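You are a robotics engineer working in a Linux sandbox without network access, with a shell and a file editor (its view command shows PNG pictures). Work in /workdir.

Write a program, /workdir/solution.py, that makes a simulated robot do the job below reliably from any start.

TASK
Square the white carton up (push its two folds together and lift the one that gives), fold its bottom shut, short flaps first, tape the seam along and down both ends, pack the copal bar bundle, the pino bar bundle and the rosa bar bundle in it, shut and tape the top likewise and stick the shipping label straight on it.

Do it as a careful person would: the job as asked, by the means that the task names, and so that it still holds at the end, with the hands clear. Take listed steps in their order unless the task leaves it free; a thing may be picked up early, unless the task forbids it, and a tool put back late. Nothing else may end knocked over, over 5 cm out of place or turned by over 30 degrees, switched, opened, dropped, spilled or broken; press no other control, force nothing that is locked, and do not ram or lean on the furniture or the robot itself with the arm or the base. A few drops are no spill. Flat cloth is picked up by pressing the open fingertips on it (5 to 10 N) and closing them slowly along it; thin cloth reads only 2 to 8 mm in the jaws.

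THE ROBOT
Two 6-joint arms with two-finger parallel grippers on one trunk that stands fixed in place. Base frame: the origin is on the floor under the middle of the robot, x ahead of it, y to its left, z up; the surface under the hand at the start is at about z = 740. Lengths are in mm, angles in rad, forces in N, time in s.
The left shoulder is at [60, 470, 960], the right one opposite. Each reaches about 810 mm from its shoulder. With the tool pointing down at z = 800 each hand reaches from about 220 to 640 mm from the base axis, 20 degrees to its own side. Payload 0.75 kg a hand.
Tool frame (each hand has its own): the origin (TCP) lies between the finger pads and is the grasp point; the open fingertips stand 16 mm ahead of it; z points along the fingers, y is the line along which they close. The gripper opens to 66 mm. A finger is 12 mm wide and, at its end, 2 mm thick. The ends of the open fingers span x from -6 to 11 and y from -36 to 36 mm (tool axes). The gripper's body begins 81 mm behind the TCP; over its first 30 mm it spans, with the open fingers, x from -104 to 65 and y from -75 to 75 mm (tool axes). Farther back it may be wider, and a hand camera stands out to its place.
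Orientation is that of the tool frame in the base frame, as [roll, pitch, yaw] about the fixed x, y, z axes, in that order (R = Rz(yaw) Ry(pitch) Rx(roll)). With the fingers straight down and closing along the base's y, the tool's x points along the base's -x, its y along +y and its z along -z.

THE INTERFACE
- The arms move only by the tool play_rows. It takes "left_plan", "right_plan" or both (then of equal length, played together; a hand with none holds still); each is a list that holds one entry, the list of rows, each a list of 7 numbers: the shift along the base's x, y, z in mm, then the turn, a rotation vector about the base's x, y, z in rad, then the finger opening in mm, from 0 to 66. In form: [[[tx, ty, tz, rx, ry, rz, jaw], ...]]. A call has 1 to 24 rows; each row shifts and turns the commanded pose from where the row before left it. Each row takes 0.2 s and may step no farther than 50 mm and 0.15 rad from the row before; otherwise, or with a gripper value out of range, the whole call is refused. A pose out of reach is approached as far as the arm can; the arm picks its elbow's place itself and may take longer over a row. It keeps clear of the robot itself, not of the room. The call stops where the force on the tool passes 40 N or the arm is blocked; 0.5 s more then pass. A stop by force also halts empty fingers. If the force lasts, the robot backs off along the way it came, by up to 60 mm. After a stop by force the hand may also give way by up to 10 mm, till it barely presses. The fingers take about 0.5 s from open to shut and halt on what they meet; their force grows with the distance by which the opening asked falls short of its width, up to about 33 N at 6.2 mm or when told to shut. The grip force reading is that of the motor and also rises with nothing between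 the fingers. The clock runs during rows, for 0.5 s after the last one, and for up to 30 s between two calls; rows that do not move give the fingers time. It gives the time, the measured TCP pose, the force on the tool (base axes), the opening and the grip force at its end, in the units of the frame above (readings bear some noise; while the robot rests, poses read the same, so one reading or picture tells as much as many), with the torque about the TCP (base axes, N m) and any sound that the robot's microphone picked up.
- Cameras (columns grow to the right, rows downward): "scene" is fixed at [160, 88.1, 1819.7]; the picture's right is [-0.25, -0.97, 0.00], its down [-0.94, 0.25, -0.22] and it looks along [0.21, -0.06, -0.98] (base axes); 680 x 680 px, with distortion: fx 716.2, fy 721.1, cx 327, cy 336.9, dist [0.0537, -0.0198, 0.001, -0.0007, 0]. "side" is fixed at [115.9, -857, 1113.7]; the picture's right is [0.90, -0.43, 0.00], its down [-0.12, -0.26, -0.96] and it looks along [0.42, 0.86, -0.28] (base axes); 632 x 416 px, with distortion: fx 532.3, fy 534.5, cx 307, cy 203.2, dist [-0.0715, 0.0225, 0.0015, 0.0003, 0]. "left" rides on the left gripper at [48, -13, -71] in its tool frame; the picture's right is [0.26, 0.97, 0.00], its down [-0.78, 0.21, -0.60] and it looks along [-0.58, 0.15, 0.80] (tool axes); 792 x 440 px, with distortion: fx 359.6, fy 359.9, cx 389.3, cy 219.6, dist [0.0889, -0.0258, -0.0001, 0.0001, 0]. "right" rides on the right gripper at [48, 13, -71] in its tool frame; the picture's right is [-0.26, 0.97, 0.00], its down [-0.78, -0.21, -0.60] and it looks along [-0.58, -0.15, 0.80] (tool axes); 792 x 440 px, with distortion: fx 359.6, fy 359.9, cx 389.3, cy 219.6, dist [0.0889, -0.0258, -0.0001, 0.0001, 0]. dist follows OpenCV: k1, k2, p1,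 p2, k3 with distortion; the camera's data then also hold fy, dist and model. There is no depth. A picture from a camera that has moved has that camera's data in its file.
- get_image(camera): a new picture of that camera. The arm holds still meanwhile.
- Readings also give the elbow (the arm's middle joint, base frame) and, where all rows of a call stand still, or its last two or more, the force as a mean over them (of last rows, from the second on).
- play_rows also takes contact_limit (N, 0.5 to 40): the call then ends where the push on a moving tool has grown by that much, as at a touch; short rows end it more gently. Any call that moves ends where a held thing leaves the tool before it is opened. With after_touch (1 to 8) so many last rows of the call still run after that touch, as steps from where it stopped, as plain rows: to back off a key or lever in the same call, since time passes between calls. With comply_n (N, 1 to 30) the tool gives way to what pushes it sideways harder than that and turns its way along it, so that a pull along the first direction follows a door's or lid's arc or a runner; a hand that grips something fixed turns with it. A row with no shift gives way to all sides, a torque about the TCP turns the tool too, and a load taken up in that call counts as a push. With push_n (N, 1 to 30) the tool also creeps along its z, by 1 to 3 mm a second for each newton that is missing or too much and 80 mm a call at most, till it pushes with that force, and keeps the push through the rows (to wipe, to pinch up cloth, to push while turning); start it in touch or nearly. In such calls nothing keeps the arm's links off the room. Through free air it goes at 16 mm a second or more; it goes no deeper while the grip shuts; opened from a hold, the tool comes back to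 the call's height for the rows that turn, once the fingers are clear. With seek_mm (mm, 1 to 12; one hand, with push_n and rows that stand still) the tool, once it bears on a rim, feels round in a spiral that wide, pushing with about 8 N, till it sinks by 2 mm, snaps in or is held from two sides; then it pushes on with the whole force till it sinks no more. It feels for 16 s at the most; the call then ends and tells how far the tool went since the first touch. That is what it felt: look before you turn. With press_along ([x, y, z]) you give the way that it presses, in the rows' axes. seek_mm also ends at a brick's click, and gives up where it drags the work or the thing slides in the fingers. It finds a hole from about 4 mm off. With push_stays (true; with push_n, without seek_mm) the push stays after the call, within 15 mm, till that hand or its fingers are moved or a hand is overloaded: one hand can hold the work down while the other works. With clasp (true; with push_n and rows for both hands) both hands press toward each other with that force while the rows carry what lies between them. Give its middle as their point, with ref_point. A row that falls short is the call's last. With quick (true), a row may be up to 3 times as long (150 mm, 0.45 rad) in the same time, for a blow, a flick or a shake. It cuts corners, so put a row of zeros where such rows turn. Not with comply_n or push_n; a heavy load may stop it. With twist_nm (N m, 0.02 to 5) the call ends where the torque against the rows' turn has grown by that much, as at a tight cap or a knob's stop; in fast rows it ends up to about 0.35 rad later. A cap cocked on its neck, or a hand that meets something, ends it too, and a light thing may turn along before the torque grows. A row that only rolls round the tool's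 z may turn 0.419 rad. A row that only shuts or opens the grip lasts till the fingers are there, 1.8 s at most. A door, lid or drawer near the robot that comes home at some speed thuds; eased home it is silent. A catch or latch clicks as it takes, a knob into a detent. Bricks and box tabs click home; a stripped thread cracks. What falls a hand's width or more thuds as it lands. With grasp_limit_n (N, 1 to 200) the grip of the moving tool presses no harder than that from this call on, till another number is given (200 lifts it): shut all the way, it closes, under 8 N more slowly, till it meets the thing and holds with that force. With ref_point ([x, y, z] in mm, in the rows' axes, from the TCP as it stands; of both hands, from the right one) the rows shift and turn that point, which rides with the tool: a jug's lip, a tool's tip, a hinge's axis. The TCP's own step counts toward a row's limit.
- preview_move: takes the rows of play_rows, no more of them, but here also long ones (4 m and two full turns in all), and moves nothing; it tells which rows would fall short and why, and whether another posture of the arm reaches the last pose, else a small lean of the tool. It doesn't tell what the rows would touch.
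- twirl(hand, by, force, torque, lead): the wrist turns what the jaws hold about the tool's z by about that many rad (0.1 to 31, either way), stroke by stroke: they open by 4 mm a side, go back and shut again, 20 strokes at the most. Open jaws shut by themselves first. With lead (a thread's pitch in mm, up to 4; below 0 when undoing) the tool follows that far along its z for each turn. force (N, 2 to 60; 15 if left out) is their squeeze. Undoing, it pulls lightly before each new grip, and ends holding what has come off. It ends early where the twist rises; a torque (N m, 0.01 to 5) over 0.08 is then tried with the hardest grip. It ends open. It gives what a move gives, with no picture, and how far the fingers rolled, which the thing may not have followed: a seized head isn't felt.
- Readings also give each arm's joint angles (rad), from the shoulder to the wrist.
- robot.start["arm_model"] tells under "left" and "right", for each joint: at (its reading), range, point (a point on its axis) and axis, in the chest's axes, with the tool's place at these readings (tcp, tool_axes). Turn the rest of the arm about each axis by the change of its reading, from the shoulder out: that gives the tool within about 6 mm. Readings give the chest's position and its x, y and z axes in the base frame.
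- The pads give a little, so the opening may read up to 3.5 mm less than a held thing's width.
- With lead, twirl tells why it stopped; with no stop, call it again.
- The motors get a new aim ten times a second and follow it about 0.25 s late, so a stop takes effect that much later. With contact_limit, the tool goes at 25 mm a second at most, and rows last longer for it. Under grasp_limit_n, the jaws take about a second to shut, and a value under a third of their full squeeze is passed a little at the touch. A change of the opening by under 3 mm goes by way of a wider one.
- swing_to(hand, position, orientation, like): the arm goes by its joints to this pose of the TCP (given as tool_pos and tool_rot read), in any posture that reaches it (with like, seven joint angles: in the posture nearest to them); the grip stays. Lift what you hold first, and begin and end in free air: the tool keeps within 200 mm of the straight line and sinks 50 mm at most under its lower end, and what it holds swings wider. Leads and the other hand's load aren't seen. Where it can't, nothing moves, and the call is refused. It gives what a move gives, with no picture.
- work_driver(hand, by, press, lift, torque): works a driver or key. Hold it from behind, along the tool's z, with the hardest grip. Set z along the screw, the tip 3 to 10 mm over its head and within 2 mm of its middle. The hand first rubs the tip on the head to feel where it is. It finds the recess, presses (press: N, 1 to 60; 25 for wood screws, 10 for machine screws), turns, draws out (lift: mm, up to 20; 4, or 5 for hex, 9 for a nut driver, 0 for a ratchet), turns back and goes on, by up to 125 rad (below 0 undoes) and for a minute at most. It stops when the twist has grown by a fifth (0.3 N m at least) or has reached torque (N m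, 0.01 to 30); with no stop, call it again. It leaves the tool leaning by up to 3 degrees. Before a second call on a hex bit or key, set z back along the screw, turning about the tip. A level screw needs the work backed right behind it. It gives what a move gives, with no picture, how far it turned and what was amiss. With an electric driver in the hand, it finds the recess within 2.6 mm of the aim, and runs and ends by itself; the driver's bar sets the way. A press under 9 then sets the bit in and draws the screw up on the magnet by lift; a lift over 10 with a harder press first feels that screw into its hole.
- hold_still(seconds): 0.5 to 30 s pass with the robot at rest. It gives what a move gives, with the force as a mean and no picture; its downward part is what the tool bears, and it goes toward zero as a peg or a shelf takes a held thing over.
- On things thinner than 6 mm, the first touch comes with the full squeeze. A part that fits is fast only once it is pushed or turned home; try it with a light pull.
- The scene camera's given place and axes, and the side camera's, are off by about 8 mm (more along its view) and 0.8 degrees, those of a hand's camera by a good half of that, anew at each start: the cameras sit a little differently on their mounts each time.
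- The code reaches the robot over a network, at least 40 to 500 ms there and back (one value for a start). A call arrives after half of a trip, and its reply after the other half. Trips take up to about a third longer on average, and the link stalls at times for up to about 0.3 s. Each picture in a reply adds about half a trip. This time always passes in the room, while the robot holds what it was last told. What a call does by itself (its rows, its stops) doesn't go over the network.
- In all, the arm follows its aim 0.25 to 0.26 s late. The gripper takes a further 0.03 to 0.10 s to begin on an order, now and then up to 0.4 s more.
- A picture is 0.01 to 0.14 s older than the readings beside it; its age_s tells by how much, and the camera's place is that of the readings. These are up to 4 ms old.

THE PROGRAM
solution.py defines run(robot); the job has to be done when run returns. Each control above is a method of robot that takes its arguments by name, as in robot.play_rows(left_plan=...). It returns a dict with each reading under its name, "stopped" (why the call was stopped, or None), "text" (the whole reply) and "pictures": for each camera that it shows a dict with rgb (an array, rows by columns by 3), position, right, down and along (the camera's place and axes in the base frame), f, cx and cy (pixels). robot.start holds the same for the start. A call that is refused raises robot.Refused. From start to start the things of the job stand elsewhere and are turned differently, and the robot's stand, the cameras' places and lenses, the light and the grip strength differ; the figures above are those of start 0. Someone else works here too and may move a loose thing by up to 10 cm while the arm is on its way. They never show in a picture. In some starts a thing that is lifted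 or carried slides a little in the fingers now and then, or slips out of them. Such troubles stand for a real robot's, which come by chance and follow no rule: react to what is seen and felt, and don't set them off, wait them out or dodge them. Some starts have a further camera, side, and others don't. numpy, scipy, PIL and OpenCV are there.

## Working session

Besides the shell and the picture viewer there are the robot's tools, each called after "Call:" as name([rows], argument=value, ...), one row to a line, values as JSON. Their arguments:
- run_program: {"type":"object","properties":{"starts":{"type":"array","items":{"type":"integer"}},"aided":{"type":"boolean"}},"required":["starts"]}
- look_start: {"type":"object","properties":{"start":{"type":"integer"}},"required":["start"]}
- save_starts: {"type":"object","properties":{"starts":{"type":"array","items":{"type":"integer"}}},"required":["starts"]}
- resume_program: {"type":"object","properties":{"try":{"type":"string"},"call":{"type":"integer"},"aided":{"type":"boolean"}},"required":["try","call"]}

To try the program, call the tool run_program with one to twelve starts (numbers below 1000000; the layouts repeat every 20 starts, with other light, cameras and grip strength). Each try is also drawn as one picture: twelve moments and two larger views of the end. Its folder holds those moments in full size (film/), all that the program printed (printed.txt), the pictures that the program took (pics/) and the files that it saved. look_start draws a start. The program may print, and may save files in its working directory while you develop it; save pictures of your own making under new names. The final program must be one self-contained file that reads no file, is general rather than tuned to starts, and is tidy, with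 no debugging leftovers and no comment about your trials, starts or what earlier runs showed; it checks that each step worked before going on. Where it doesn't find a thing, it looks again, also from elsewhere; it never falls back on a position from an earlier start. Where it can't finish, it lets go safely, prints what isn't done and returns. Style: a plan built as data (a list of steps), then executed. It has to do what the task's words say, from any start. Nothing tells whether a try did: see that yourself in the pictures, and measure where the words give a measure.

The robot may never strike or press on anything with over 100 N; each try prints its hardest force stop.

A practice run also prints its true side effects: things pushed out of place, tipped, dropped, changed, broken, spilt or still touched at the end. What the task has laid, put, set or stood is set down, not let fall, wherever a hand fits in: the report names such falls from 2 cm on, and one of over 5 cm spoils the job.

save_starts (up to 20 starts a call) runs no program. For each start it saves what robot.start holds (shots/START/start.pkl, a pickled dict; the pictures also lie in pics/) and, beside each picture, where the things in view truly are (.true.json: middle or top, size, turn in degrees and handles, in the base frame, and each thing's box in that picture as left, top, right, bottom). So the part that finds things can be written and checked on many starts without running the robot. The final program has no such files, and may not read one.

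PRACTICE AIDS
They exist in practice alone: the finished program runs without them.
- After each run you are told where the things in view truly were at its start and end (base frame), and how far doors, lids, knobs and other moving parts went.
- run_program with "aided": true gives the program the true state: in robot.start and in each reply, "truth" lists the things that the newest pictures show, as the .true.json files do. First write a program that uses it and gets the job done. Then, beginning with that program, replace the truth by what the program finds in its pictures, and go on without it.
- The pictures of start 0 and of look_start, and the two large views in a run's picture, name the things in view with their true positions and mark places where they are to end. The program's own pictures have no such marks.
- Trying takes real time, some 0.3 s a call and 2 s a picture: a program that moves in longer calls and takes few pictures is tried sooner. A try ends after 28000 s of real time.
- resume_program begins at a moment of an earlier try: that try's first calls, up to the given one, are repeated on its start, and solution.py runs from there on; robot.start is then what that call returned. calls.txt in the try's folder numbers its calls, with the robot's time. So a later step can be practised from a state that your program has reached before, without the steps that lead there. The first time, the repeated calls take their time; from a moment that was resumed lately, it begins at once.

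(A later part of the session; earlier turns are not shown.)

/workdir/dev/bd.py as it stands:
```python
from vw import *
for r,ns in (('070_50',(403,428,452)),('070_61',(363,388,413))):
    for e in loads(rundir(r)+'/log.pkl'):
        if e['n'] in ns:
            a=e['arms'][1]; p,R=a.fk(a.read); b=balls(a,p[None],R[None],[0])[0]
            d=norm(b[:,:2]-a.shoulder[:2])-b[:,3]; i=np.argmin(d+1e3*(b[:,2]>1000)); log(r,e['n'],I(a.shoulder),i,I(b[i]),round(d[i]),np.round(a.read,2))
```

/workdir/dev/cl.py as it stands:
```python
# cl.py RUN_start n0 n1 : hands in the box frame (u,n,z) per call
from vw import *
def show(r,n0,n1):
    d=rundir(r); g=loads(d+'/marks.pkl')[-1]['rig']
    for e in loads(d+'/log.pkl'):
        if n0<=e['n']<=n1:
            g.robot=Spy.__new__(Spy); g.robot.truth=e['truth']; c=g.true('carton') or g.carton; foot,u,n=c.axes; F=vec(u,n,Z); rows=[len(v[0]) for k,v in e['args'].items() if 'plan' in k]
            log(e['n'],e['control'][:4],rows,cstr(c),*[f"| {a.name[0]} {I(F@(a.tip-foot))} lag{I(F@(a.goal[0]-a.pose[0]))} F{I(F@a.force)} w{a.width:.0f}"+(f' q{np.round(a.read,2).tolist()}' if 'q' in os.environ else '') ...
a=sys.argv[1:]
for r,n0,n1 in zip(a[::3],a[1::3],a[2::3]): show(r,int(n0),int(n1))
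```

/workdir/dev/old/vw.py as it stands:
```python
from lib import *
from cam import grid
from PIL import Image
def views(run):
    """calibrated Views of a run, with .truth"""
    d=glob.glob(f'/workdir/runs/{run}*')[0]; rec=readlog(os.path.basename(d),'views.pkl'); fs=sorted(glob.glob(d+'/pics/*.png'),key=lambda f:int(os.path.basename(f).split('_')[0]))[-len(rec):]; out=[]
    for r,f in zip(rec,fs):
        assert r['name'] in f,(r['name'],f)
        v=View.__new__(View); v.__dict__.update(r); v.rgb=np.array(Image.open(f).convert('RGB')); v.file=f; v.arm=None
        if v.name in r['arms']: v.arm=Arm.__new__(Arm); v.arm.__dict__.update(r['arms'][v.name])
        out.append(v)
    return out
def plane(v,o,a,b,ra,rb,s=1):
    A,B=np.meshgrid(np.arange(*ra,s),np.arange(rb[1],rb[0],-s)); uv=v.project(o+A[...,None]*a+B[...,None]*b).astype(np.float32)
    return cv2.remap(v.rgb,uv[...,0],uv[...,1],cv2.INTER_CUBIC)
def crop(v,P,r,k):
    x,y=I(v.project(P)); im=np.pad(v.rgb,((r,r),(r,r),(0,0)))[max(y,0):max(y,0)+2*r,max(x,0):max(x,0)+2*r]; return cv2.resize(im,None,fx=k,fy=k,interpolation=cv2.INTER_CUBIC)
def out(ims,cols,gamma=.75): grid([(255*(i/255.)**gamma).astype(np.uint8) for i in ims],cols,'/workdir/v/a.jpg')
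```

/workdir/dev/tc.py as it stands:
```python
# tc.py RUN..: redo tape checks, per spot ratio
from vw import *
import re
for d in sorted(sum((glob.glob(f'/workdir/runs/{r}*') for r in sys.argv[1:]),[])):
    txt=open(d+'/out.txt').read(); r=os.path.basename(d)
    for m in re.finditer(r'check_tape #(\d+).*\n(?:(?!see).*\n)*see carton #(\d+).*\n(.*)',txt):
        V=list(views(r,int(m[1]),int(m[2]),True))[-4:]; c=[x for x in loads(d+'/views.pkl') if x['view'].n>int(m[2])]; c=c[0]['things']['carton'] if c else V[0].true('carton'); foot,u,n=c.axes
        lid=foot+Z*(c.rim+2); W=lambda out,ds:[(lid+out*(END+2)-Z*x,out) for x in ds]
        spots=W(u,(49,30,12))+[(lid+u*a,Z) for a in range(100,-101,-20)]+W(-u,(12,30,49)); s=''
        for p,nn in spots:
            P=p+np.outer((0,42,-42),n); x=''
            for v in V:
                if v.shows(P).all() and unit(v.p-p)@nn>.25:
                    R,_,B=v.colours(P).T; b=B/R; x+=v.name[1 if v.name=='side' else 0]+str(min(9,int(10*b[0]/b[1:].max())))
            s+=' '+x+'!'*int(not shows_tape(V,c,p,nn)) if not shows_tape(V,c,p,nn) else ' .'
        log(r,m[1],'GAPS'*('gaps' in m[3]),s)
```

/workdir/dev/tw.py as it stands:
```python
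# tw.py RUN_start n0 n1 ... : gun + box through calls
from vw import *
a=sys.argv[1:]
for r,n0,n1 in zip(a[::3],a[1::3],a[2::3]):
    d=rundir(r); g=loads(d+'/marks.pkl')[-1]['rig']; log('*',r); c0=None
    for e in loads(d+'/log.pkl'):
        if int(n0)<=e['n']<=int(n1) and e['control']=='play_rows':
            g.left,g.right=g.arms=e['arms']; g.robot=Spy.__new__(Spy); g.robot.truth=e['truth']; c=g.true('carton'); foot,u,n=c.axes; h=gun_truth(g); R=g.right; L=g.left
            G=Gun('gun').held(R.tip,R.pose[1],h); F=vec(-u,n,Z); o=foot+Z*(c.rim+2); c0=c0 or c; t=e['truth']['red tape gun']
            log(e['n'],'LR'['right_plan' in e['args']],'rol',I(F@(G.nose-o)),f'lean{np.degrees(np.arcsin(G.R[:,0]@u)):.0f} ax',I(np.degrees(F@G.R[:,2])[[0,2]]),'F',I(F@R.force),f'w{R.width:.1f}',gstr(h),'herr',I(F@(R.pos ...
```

```bash
cd /workdir/dev; export OMP_NUM_THREADS=1; ./f 071 200; python3 tl.py 071 | cut -c1-220; grep -h "grip label" ../runs/071*/out.txt
```

```text
* 071_start50
=19 pack #274 665s [348 -82 -63] k90 z50 o87 f[-48 0 -48 8]
#287 play_rows | l [308 366 943] F[0 0 -1] w0 | r [318 -499 1046] F[1 0 1] w66
!!  pack the copal bundle: a move was cut short (stopped in row 9 (left hand): the held thing left the tool; the commanded pose is now the measured one).
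=19 pack #298 706s
#317 play_rows | l [295 379 946] F[-1 0 -1] w0 | r [323 -502 1048] F[0 0 0] w66
!!  pack the copal bundle: a move was cut short (stopped in row 9 (left hand): the held thing left the tool; the commanded pose is now the measured one).
=25 fold_long_flaps #432 1034s [340 -191 -55] k90 z50 o87 f[-48 92 -48 89]
#435 play_rows | l [417 -95 868] F[1 -1 0] w54 | r [233 -284 869] F[0 -1 2] w0
#0 right hand out of reach,approached as far as the arm can row 3 (row 3: the arm would meet the robot's body; short by 16.0 mm and 0.0 rad)
!!  fold the long top flaps: a move was cut short (out of reach).
=25 fold_long_flaps #457 1098s [341 -189 -55] k90 z50 o87 f[-48 92 -48 89]
#460 play_rows | l [418 -93 866] F[1 -1 1] w54 | r [232 -280 868] F[0 -1 1] w0
#0 right hand out of reach,approached as far as the arm can row 3 (row 3: the arm would meet the robot's body; short by 16.0 mm and 0.0 rad)
!!  fold the long top flaps: a move was cut short (out of reach).
=25 fold_long_flaps #482 1190s [343 -187 -57] k90 z50 o87 f[-48 92 -48 89]
#485 play_rows | l [423 -94 866] F[1 0 2] w54 | r [229 -277 870] F[1 0 1] w0
#0 right hand out of reach,approached as far as the arm can row 3 (row 3: the arm would meet the robot's body; short by 20.0 mm and 0.0 rad)
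!!  fold the long top flaps: a move was cut short (out of reach).
see carton #496 [342 -186 -57] k89 z50 o87 f[-44 91 -50 87] s[8] moved[0 0 0] err[0 0 0 0 0 4 -1 -2 -2]
!! Not done: fold the long top flaps
END [343 -187 -57] k90 z50 o87 f[-48 92 -48 89] low [90 90 90 90] copal[-8 -48 8]/0/0 pino[-7 48 8]/0/0 rosa[-8 -1 8]/-1/0 label[-200 319 75]/71/0
* 071_start51
=14 check_tape #228 434s [368 -154 -46] k-90 z114 o87 f[90 92 90 90]
see carton #236 [368 -153 -46] k-90 z115 o87 f[90 90 90 90] s[8] moved[0 1 0] err[0 1 1 0 0 -1 -2 -1 0]
!!  check the tape on the bottom: the tape has gaps.
=16 turn_over #324 633s [352 -111 -59] k-90 z114 o87 f[90 92 90 90]
see carton #345 [351 -106 -89] k88 z52 o87 f[-1 1 0 15] s[8] moved[-1 2 0] err[-1 6 -2 0 0 -2 1 1 -4] BAD
=19 pack #373 724s [346 -84 -69] k90 z50 o87 f[-48 0 -50 9]
grip copal #385 meant[20 0 14]/28.0/0.0/t-0 seen[-5 0 14]/29.3/-0.0/t0 true[22 2 13]/28.0/-0.0/t0 s[7] w33.3
!!  pack the copal bundle: the copal bundle has moved.
=29 check_tape #548 1043s
see carton #556 [356 -150 -50] k90 z52 o87 f[90 90 90 90] s[8] moved[0 0 0] err[-1 1 2 0 0 0 -2 0 0]
!!  check the tape on the top: the tape has gaps.
=29 check_tape #642 1271s
see carton #650 [369 -152 -46] k90 z52 o87 f[90 90 90 90] s[8] moved[-1 0 0] err[0 1 2 0 0 0 -2 0 0]
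!!  check the tape on the top: the tape has gaps.
=31 stick_label #719 1444s
see carton #747 [368 -149 -46] k90 z51 o87 f[90 90 90 90] s[8] moved[0 2 0] err[0 2 1 0 0 -1 -1 0 0]
!! The carton is packed,taped and labelled.
END [368 -151 -46] k90 z50 o87 f[90 91 90 90] low [90 90 90 90] copal[-12 -57 8]/-3/0 pino[-6 47 8]/-0/0 rosa[-5 -8 8]/-4/0 label[-3 -26 100]/-0/0
* 071_start52
=6 square_up #129 222s [377 -193 -74]
#147 play_rows | l [337 -95 742] F[0 -1 2] w0 | r [431 -426 747] F[1 0 1] w0
!!  square the carton: a move was cut short (stopped in row 4 (left hand): the force on the tool passed its limit at 40 N (the readings are from after the stop); the commanded pose is now the measured
=31 stick_label #548 1126s [371 -205 -57] k90 z50 o89 f[90 92 90 90]
see carton #578 [371 -205 -57] k89 z50 o89 f[90 90 90 90] s[8] moved[-1 0 -1] err[0 1 0 0 0 -1 -2 0 0]
!! The carton is packed,taped and labelled.
END [370 -205 -57] k90 z50 o89 f[90 92 90 90] low [90 90 90 90] copal[-42 -30 8]/9/0 pino[-57 63 8]/9/0 rosa[-49 17 8]/8/0 label[-1 -26 100]/-4/0
* 071_start53
=27 tape_seam #455 796s [355 -142 -50] k90 z50 o88 f[90 92 90 90]
grip gun #463 meant[44 0 -16]/51.0/0.0/t0 seen- true[49 0 -20]/44.6/-1.3/t-7 s[3] w21.7 roller err[99 0 0] BAD
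=29 check_tape #484 869s
see carton #492 [353 -142 -50] k90 z51 o88 f[90 90 90 90] s[8] moved[-1 0 0] err[-1 0 1 0 0 0 -2 0 0]
!!  check the tape on the top: the tape has gaps.
=31 stick_label #581 1094s
see carton #611 [366 -148 -48] k90 z51 o88 f[91 90 90 90] s[7,7] moved[0 1 -1] err[0 0 1 0 0 0 -2 0 0]
!! The carton is packed,taped and labelled.
END [366 -148 -48] k90 z50 o88 f[90 92 90 90] low [90 90 90 90] copal[-21 -52 8]/-2/0 pino[-11 48 8]/-0/0 rosa[-5 -2 8]/1/0 label[-6 -28 100]/-3/0
* 071_start59
=16 turn_over #262 587s [346 -107 -60] k-90 z114 o89 f[90 92 90 90]
see carton #284 [350 -107 -91] k90 z52 o89 f[-1 -6 2 13] s[7,7,7,7] moved[5 -2 0] err[0 3 -2 0 0 -1 -6 2 -11] BAD
=25 fold_long_flaps #417 937s [336 -180 -53] k90 z50 o89 f[-46 92 -45 88]
#420 play_rows | l [411 -83 869] F[0 -1 0] w54 | r [231 -272 864] F[1 -1 2] w0
#0 right hand out of reach,approached as far as the arm can row 3 (row 3: the arm would meet the robot's body; short by 12.0 mm and 0.0 rad)
!!  fold the long top flaps: a move was cut short (out of reach).
=25 fold_long_flaps #442 1028s [336 -177 -53] k90 z50 o89 f[-46 92 -44 88]
#445 play_rows | l [410 -80 871] F[2 -1 1] w54 | r [229 -269 866] F[1 -1 2] w0
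#0 right hand out of reach,approached as far as the arm can row 3 (row 3: the arm would meet the robot's body; short by 13.0 mm and 0.0 rad)
!!  fold the long top flaps: a move was cut short (out of reach).
=25 fold_long_flaps #467 1120s [335 -174 -54] k90 z50 o89 f[-46 92 -44 88]
#470 play_rows | l [410 -76 869] F[1 -2 1] w54 | r [226 -265 866] F[1 0 2] w0
#0 right hand out of reach,approached as far as the arm can row 3 (row 3: the arm would meet the robot's body; short by 15.0 mm and 0.0 rad)
!!  fold the long top flaps: a move was cut short (out of reach).
see carton #481 [334 -173 -54] k89 z50 o90 f[-45 91 -43 85] s[7,7] moved[0 0 0] err[-1 1 0 0 1 1 -2 1 -3]
!! Not done: fold the long top flaps
END [335 -174 -54] k90 z50 o89 f[-46 92 -44 88] low [90 90 90 90] copal[-3 -48 8]/0/0 pino[-7 48 8]/-1/0 rosa[-12 1 8]/1/0 label[-143 294 75]/70/0
* 071_start61
=31 stick_label #419 803s
see carton #447 [354 -181 -49] k90 z50 o88 f[90 90 90 90] s[7,7] moved[-1 1 -1] err[0 1 0 0 0 0 -2 0 0]
!! The carton is packed,taped and labelled.
END [355 -182 -49] k90 z50 o88 f[90 92 90 90] low [90 90 90 90] copal[-3 -48 8]/1/0 pino[-7 48 8]/-0/0 rosa[0 1 8]/-1/0 label[0 -28 100]/-0/0
* 071_start62
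=31 stick_label #445 895s
see carton #473 [352 -184 -49] k90 z50 o87 f[91 90 91 90] s[8] moved[-1 1 0] err[0 1 0 0 0 1 -1 1 0]
!! The carton is packed,taped and labelled.
END [352 -185 -49] k90 z50 o87 f[90 91 90 90] low [90 90 90 90] copal[-4 -48 8]/-0/0 pino[-7 48 8]/-0/0 rosa[0 -3 8]/-0/0 label[3 -30 100]/-0/0
* 071_start63
=31 stick_label #474 1010s
see carton #502 [329 -191 -53] k89 z49 o90 f[90 90 91 90] s[6,7,6,7] moved[-1 0 0] err[-1 2 -1 0 1 0 -1 1 0]
!! The carton is packed,taped and labelled.
END [330 -193 -53] k90 z50 o89 f[90 92 90 90] low [90 90 90 90] copal[-1 -47 8]/0/0 pino[-3 49 8]/0/0 rosa[2 0 8]/0/0 label[0 -24 100]/0/0
* 071_start66
=31 stick_label #442 834s
see carton #470 [334 -142 -51] k90 z49 o88 f[90 90 91 90] s[7,7] moved[0 1 0] err[1 0 -1 0 0 -1 -1 1 0]
!! The carton is packed,taped and labelled.
END [333 -142 -51] k90 z50 o88 f[90 91 90 90] low [90 90 90 90] copal[2 -49 8]/-1/0 pino[-3 48 8]/-1/0 rosa[1 -1 8]/0/0 label[-4 -30 101]/0/0
* 071_start67
=31 stick_label #470 868s
see carton #498 [330 -186 -52] k89 z52 o89 f[91 90 91 90] s[7,7] moved[0 1 0] err[0 0 2 0 0 1 -2 1 0]
!! The carton is packed,taped and labelled.
END [331 -186 -52] k90 z50 o89 f[90 92 90 90] low [90 90 90 90] copal[-5 -48 8]/-0/0 pino[-10 48 8]/-0/0 rosa[-6 -2 8]/-0/0 label[-2 -30 100]/-0/0
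071_50 176 ok [39 -2 -17]/48.7/-0.2/t1 e[1 -3 5] 14r[-140 -1 -51]-53 14r[-123 3 -28]-64~ 24r[-75 5 14]-13~~~ 4r[-44 1 13]-13~ 24r[124 -4 6]47~~~ 17r[120 -4 -43]66~ 11r[128 -4 -42]22S 9r[185 -5 51]5
071_51 201 GAPS [45 -1 -19]/48.9/-0.1/t0 e[0 -2 2] 14r[-140 -2 -47]-53 14r[-122 2 -26]-65~~ 24r[-68 2 12]-15~S 4r[-45 1 11]-13~ 24r[124 -10 0]47~~~ 17r[120 -7 -52]64~ 11r[130 -3 -43]20 9r[191 -1 52]2S
071_51 267 ok [45 -1 -18]/49.2/-0.2/t1 e[0 -2 5] 14r[-140 2 -46]-54 14r[-122 0 -30]-63~~ 24r[-66 -4 11]-15~ 4r[-40 2 11]-14~ 24r[126 -7 1]47~~~ 17r[120 -5 -53]63~ 11r[129 -2 -41]19 9r[189 -2 53]2S
071_51 521 GAPS [43 0 -20]/49.1/-0.4/t-1 e[1 -4 2] 14r[-135 5 -45]-54 14r[-121 -2 -39]-61~~~S 24r[-61 -4 10]-16~S 4r[-36 -9 11]-15~ 24r[128 -21 0]46~~~ 17r[122 -21 -54]62 11r[131 -14 -44]20 9r[191 -11 54]3S
071_51 615 GAPS [44 -1 -19]/48.9/-0.4/t-0 e[1 -1 4] 14r[-135 2 -47]-54 14r[-122 -3 -40]-60~~~S 24r[-55 0 11]-17~~S 4r[-29 0 11]-16~ 24r[130 -3 -4]46~~~ 17r[121 0 -64]61~~S 11r[132 2 -44]18 9r[189 -2 53]3S
071_51 683 ok [44 -1 -17]/50.2/-0.3/t-0 e[1 0 2] 14r[-134 1 -50]-54 14r[-122 1 -41]-60~~S 24r[-52 0 11]-18~~~ 4r[-26 -1 10]-17~ 24r[130 0 -4]46~~~ 17r[122 1 -59]63~~S 11r[136 4 -48]18 9r[197 0 52]2S
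071_52 257 ok [46 0 -19]/51.7/0.0/t1 e[2 0 0] 14r[-139 -2 -51]-53 14r[-122 1 -26]-65~~ 24r[-68 -1 13]-15~~ 4r[-44 2 13]-13~ 24r[122 -4 4]47~~~ 17r[119 -4 -42]66~~ 11r[129 -2 -42]20S 9r[190 -5 55]2
071_52 492 ok [47 -1 -27]/47.5/0.0/t1 e[1 -2 1] 14r[-137 5 -49]-53 14r[-121 1 -28]-64~~ 24r[-65 2 12]-15~ 4r[-42 0 12]-14~ 24r[122 -6 4]47~~~ 17r[120 1 -44]64~ 11r[131 -2 -43]19~S 9r[188 -2 57]2
071_53 221 ok [48 -1 -18]/49.0/-0.4/t2 e[0 -2 0] 14r[-136 2 -50]-54 14r[-122 -3 -34]-63~~ 24r[-63 2 13]-16~ 4r[-41 -2 12]-14~ 24r[124 -2 5]46~~~ 17r[119 -3 -45]65~ 11r[131 -3 -43]19S 9r[186 0 53]3
071_53 455 GAPS - e[99 0 0] BAD 15r[-136 -2 -53]-53 14r[-122 -2 -36]-62~~S 24r[-116 -1 5]-3~~ 4r[-116 -4 5]4 8r[-28 -6 12]-17 24r[139 -21 -8]42S 17r[124 -16 -62]61 11r[136 -16 -49]18 9r[201 -18 56]-0
071_53 545 ok [46 1 -20]/47.7/-0.2/t-2 e[0 -3 3] 14r[-138 1 -55]-53 14r[-122 -4 -39]-61~~S 24r[-60 2 11]-17~S 4r[-38 6 11]-15~ 24r[124 -6 5]47~~~ 17r[123 -4 -48]64~~ 11r[132 -7 -44]19~S 9r[188 -2 55]3S
071_59 204 ok [42 1 -16]/47.8/-0.3/t-3 e[2 -5 -3] 14r[-139 1 -53]-53 14r[-122 2 -27]-65~ 24r[-68 4 12]-15~ 4r[-47 5 12]-13~ 24r[122 -5 6]46~~~ 17r[121 -3 -42]64~~ 11r[129 -1 -40]20S 9r[182 0 57]3
071_61 160 ok [47 -2 -23]/47.5/-0.6/t-1 e[2 -1 4] 14r[-138 4 -43]-54 14r[-122 6 -18]-66~~ 24r[-68 8 12]-14~ 4r[-45 7 12]-13~ 24r[125 1 3]46~~~ 17r[119 1 -41]66~~ 11r[128 0 -40]21S 9r[185 0 56]4
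071_61 387 ok [46 -2 -22]/48.5/-0.7/t-0 e[2 -2 6] 14r[-137 4 -47]-54 14r[-122 3 -23]-65~~ 24r[-65 3 11]-14~~ 4r[-43 2 11]-13~ 24r[127 -2 3]46~~~ 17r[120 1 -41]66~~ 11r[127 2 -42]22~S 9r[186 -2 57]4
071_62 189 ok [47 1 -20]/50.8/0.1/t-0 e[1 -1 5] 14r[-138 1 -51]-53 14r[-122 2 -28]-64~ 24r[-66 6 12]-15~~ 4r[-43 0 12]-13~ 24r[120 -6 5]48~~~ 17r[121 -5 -41]66~~ 11r[130 -6 -43]21S 9r[189 -7 52]4
071_62 413 ok [45 1 -21]/50.8/0.0/t-1 e[1 -3 4] 14r[-139 5 -52]-53 14r[-121 4 -25]-65~~S 24r[-70 5 11]-14~~ 4r[-46 3 11]-13~ 24r[121 -5 5]47~~~ 17r[121 -3 -42]66~~ 11r[130 -2 -45]20~S 9r[189 -7 53]3
071_63 208 ok [49 -1 -22]/49.2/0.0/t-1 e[1 -4 2] 14r[-137 -1 -48]-53 14r[-122 0 -29]-63~~ 24r[-67 3 12]-15~ 4r[-43 3 12]-13~ 24r[121 -1 6]47~~~ 17r[119 3 -47]64~~ 11r[129 2 -44]19 9r[194 5 56]1S
071_63 439 ok [48 -1 -22]/48.5/-0.2/t1 e[1 -2 2] 14r[-136 3 -47]-54 14r[-122 4 -30]-63~~~S 24r[-65 0 10]-15~ 4r[-42 -3 12]-14~ 24r[120 -7 7]47~~~ 17r[120 -1 -44]65~ 11r[130 -2 -44]20~S 9r[192 -2 57]2S
071_66 177 ok [42 -1 -17]/46.7/-1.0/t0 e[3 -3 2] 14r[-140 0 -46]-54 14r[-121 -2 -17]-67~ 24r[-69 1 12]-15~~ 4r[-44 -3 12]-13~ 24r[127 1 5]46~~~ 17r[120 2 -42]66~~ 11r[127 -1 -41]21S 9r[185 1 59]3
071_66 407 ok [45 -2 -21]/48.3/-0.5/t-0 e[2 -3 2] 14r[-139 0 -48]-53 14r[-121 -1 -21]-66~~~S 24r[-66 -1 12]-15~~ 4r[-40 -1 12]-14~ 24r[126 -7 4]46~~~ 17r[122 -5 -44]66~ 11r[128 -5 -41]21~S 9r[184 -6 57]4
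071_67 201 ok [43 -1 -19]/50.4/-0.1/t2 e[0 -2 -1] 14r[-140 -1 -53]-53 14r[-122 1 -25]-65~ 24r[-69 0 12]-15~~ 4r[-44 -4 12]-13~ 24r[118 -8 7]48~~~ 17r[120 -6 -39]66~~ 11r[127 -7 -43]21S 9r[190 -6 55]3
071_67 434 ok [43 -1 -19]/52.5/-0.2/t2 e[-1 -3 2] 14r[-140 -1 -50]-52 14r[-122 1 -22]-65~~~S 24r[-68 -5 11]-14~~ 4r[-46 -2 11]-13~ 24r[122 -6 6]46~~~ 17r[119 -3 -36]66~ 11r[129 -6 -41]20~S 9r[187 -6 61]3
grip label #735 s[7] seen(array([-27,-3,-1]),0.2) true[-29 -3 1] 0.0
grip label #566 s[7] seen(array([-32,-2,0]),28.5) true[-33 0 -2] 25.0
grip label #599 s[6] seen(array([-25,2,0]),29.0) true[-26 0 0] 27.3
grip label #435 s[8] seen(array([-32,-1,2]),-0.8) true[-33 0 -3] -0.4
grip label #461 s[6] seen(array([-32,-3,2]),-0.0) true[-34 -1 -5] -0.2
grip label #490 s[7] seen(array([-32,-6,-1]),-0.5) true[-32 -5 0] -1.1
grip label #458 s[6] seen(array([-30,5,-2]),1.4) true[-30 2 3] 0.9
grip label #486 s[6] seen(array([-28,-1,-2]),0.2) true[-29 0 0] -0.0
```

```bash
cd /workdir/dev; export OMP_NUM_THREADS=1; python3 tc.py 071_start51 071_start53 | grep GAPS | cut -c1-200; sed -i "s/^for r,ns in .*/for r,ns in (('070_50',(403,452)),('070_61',(363,413)),('071_50',(435,460,485)),('071_59',(420,445,470))):/" bd.py; python3 bd.py; python3 tw.py 071_53 450 470 | cut -c1-150; python3 cl.py 071_52 143 147 | cut -c1-170; grep -A6 '^=6' ../runs/071_start52/out.txt | head -8 | cut -c1-150
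```

```text
071_start51 228 GAPS . . i9r9! . . . . . . . . . . . . . .
071_start51 548 GAPS . . i9r9! s9i9l9r9! . . . . . . . . . . l9! l9! .
071_start51 642 GAPS . . i9r9! s9i9l9r9! . . . . . . . . . . . . .
071_start53 484 GAPS . . . . s9l9r9! s9l9r9! s9l9r9! s9l9r9! s9i9l9r9! s9i9l9r9! s9i9l9r9! s9i9l9r9! s9i9l9r9! s9i9l9! i9l9! i9l9! .
070_50 403 [60 -470 960] 20 [153 -379 913 24] 107 [0.8 -0.4 2.8 1. 0.3 1.9]
070_50 452 [60 -470 960] 20 [150 -373 911 24] 108 [0.8 -0.3 2.8 1. 0.2 2. ]
070_61 363 [60 -470 960] 20 [156 -384 919 24] 105 [0.8 -0.4 2.8 0.9 0.3 1.9]
070_61 413 [60 -470 960] 20 [158 -379 914 24] 109 [0.8 -0.4 2.8 0.9 0.2 1.9]
071_50 435 [60 -470 959] 20 [170 -409 921 24] 101 [0.5 -0.4 2.8 1. 0.4 1.8]
071_50 460 [60 -470 959] 20 [168 -405 920 24] 102 [0.6 -0.4 2.8 1. 0.4 1.8]
071_50 485 [60 -470 959] 20 [163 -401 923 24] 100 [0.6 -0.4 2.8 0.9 0.4 1.9]
071_59 420 [60 -470 956] 20 [171 -406 915 24] 104 [0.6 -0.4 2.8 0.9 0.4 1.8]
071_59 445 [60 -470 956] 20 [168 -402 916 24] 104 [0.6 -0.4 2.8 0.8 0.4 1.9]
071_59 470 [60 -470 956] 20 [166 -399 916 24] 103 [0.7 -0.4 2.8 0.8 0.4 1.9]
* 071_53
450 R rol [-531 -37 -74] lean26 ax [0 57] F [-1 1 -1] w49.8 [39 0 -22]/0.0/-0.7/t0 herr [2 -2 -2] [0 0 0] box [0 0] 0 o88 L [37 -7 2] [-3 -2 8]
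451 R rol [-531 -37 -73] lean26 ax [0 57] F [-1 1 -2] w49.8 [40 -1 -18]/0.0/-0.8/t0 herr [1 -2 0] [0 0 0] box [0 0] 0 o88 L [37 -7 2] [-2 -1 8]
452 R rol [-531 -37 -73] lean26 ax [0 57] F [0 1 1] w49.8 [41 -1 -21]/0.2/-0.7/t0 herr [0 -1 0] [0 0 0] box [0 0] 0 o88 L [37 -7 2] [-3 -1 8]
453 R rol [-531 -38 -73] lean26 ax [0 57] F [-1 1 8] w22.0 [39 -3 -23]/0.0/-0.3/t0 herr [1 -2 -2] [0 0 0] box [0 0] 0 o88 L [37 -7 3] [-3 -1 8]
454 R rol [-536 -6 -3] lean17 ax [-13 40] F [1 0 -7] w22.0 [46 -2 -27]/45.4/-2.1/t-6 herr [1 0 1] [0 -1 0] box [0 0] 0 o88 L [37 -7 3] [-1 -1 9]
455 R rol [-506 -74 58] lean16 ax [-14 40] F [-5 2 -3] w21.7 [47 -2 -27]/46.0/-2.3/t-4 herr [0 -3 -3] [0 0 0] box [0 0] 0 o88 L [37 -7 3] [-2 -1 9]
456 R rol [-158 23 94] lean-40 ax [44 30] F [-3 3 -3] w21.7 [47 5 -24]/44.4/-2.5/t-9 herr [-133 -55 -21] [10 53 -81] box [0 0] 0 o88 L [37 -7 3] [-3 -
457 R rol [-156 -24 27] lean6 ax [-9 1] F [-2 4 -3] w21.7 [49 -1 -20]/44.7/-2.2/t-7 herr [1 -1 -5] [1 0 0] box [0 0] -0 o88 L [37 -7 3] [-3 -1 8]
458 L rol [-154 -24 26] lean6 ax [-8 1] F [-2 5 -3] w21.7 [48 -1 -20]/44.4/-1.7/t-6 herr [1 -1 -5] [1 1 0] box [0 0] -0 o88 L [36 -7 3] [-5 -2 11]
464 R rol [-136 -2 -53] lean-53 ax [-1 -6] F [3 -2 -3] w21.7 [48 1 -22]/44.8/-1.5/t-8 herr [-1 0 -3] [0 0 0] box [0 0] -0 o88 L [37 -7 3] [-4 -1 12]
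465 R rol [-122 -2 -36] lean-62 ax [-2 -8] F [-2 -3 -3] w22.0 [47 0 -22]/44.3/-6.4/t-9 herr [0 1 -1] [-1 -2 0] box [0 0] -0 o88 L [37 -7 3] [-2 -2 13]
466 R rol [-116 -1 5] lean-3 ax [-1 -4] F [-10 4 8] w22.4 [47 -1 -20]/42.6/-7.5/t-6 herr [-38 0 5] [-2 -3 1] box [1 0] -0 o88 L [36 -7 3] [-2 -1 12] ~
467 R rol [-116 -4 5] lean4 ax [-4 -3] F [-10 5 8] w25.5 [49 -1 -20]/41.4/-12.5/t-8 herr [-11 1 8] [-2 -5 2] box [1 0] -0 o88 L [37 -7 3] [-1 -1 12]
468 R rol [-28 -6 12] lean-17 ax [4 -2] F [-1 0 1] w21.7 [47 -1 -22]/42.9/3.1/t-2 herr [5 -1 -4] [1 1 1] box [1 0] -0 o88 L [37 -7 2] [-2 -2 11]
469 L rol [-26 -11 12] lean-18 ax [2 -2] F [-1 0 2] w21.7 [47 0 -23]/42.0/3.1/t-4 herr [6 -1 -5] [0 1 1] box [1 0] -0 o88 L [34 -7 34] [0 0 -2]
470 L rol [-26 -11 11] lean-18 ax [2 -2] F [0 1 1] w21.7 [47 0 -22]/42.1/3.0/t-4 herr [5 -1 -5] [1 1 0] box [1 0] -0 o88 L [19 56 4] [3 -1 16]
143 play [1,1] [377 -193 -74] | l [-115 -12 2] lag[-4 -2 -7] F[-8 -2 8] w0 | r [252 -11 -1] lag[-1 -3 -4] F[-2 -3 6] w0
144 play [9,9] [378 -197 -74] | l [-110 -11 3] lag[2 -2 0] F[-10 -2 2] w0 | r [234 -13 9] lag[-2 -2 -4] F[6 3 0] w0
145 play [1] [379 -197 -74] | l [-111 -11 3] lag[2 -2 0] F[-9 -1 3] w0 | r [233 -14 6] lag[-3 -1 -3] F[5 -1 4] w0
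146 play [5,5] [379 -197 -74] | l [-110 -11 2] lag[1 -2 0] F[-38 -1 11] w0 | r [233 -14 4] lag[-3 -1 0] F[27 -2 1] w0
147 play [17,17] [379 -198 -74] | l [-110 -12 2] lag[0 0 0] F[1 -1 2] w0 | r [234 -14 7] lag[0 0 0] F[0 1 1] w0
=6 square_up #129 222s [377 -193 -74]
see carton #135 [379 -193 -74] s[8] moved[1 -1 0] err[1 0 -1 0]
floors {'l': 2.4,'r': -0.8}
#147 play_rows | l [337 -95 742] F[0 -1 2] w0 | r [431 -426 747] F[1 0 1] w0
!! Could not square the carton: a move was cut short (stopped in row 4 (left hand): the force on the tool passed its limit at 40 N (the readings are f
see carton #158 [380 -189 -75] s[9] moved[2 4 0] err[1 0 0 0]
=5 bring #158 266s [379 -189 -74]
=6 square_up #158 266s
```

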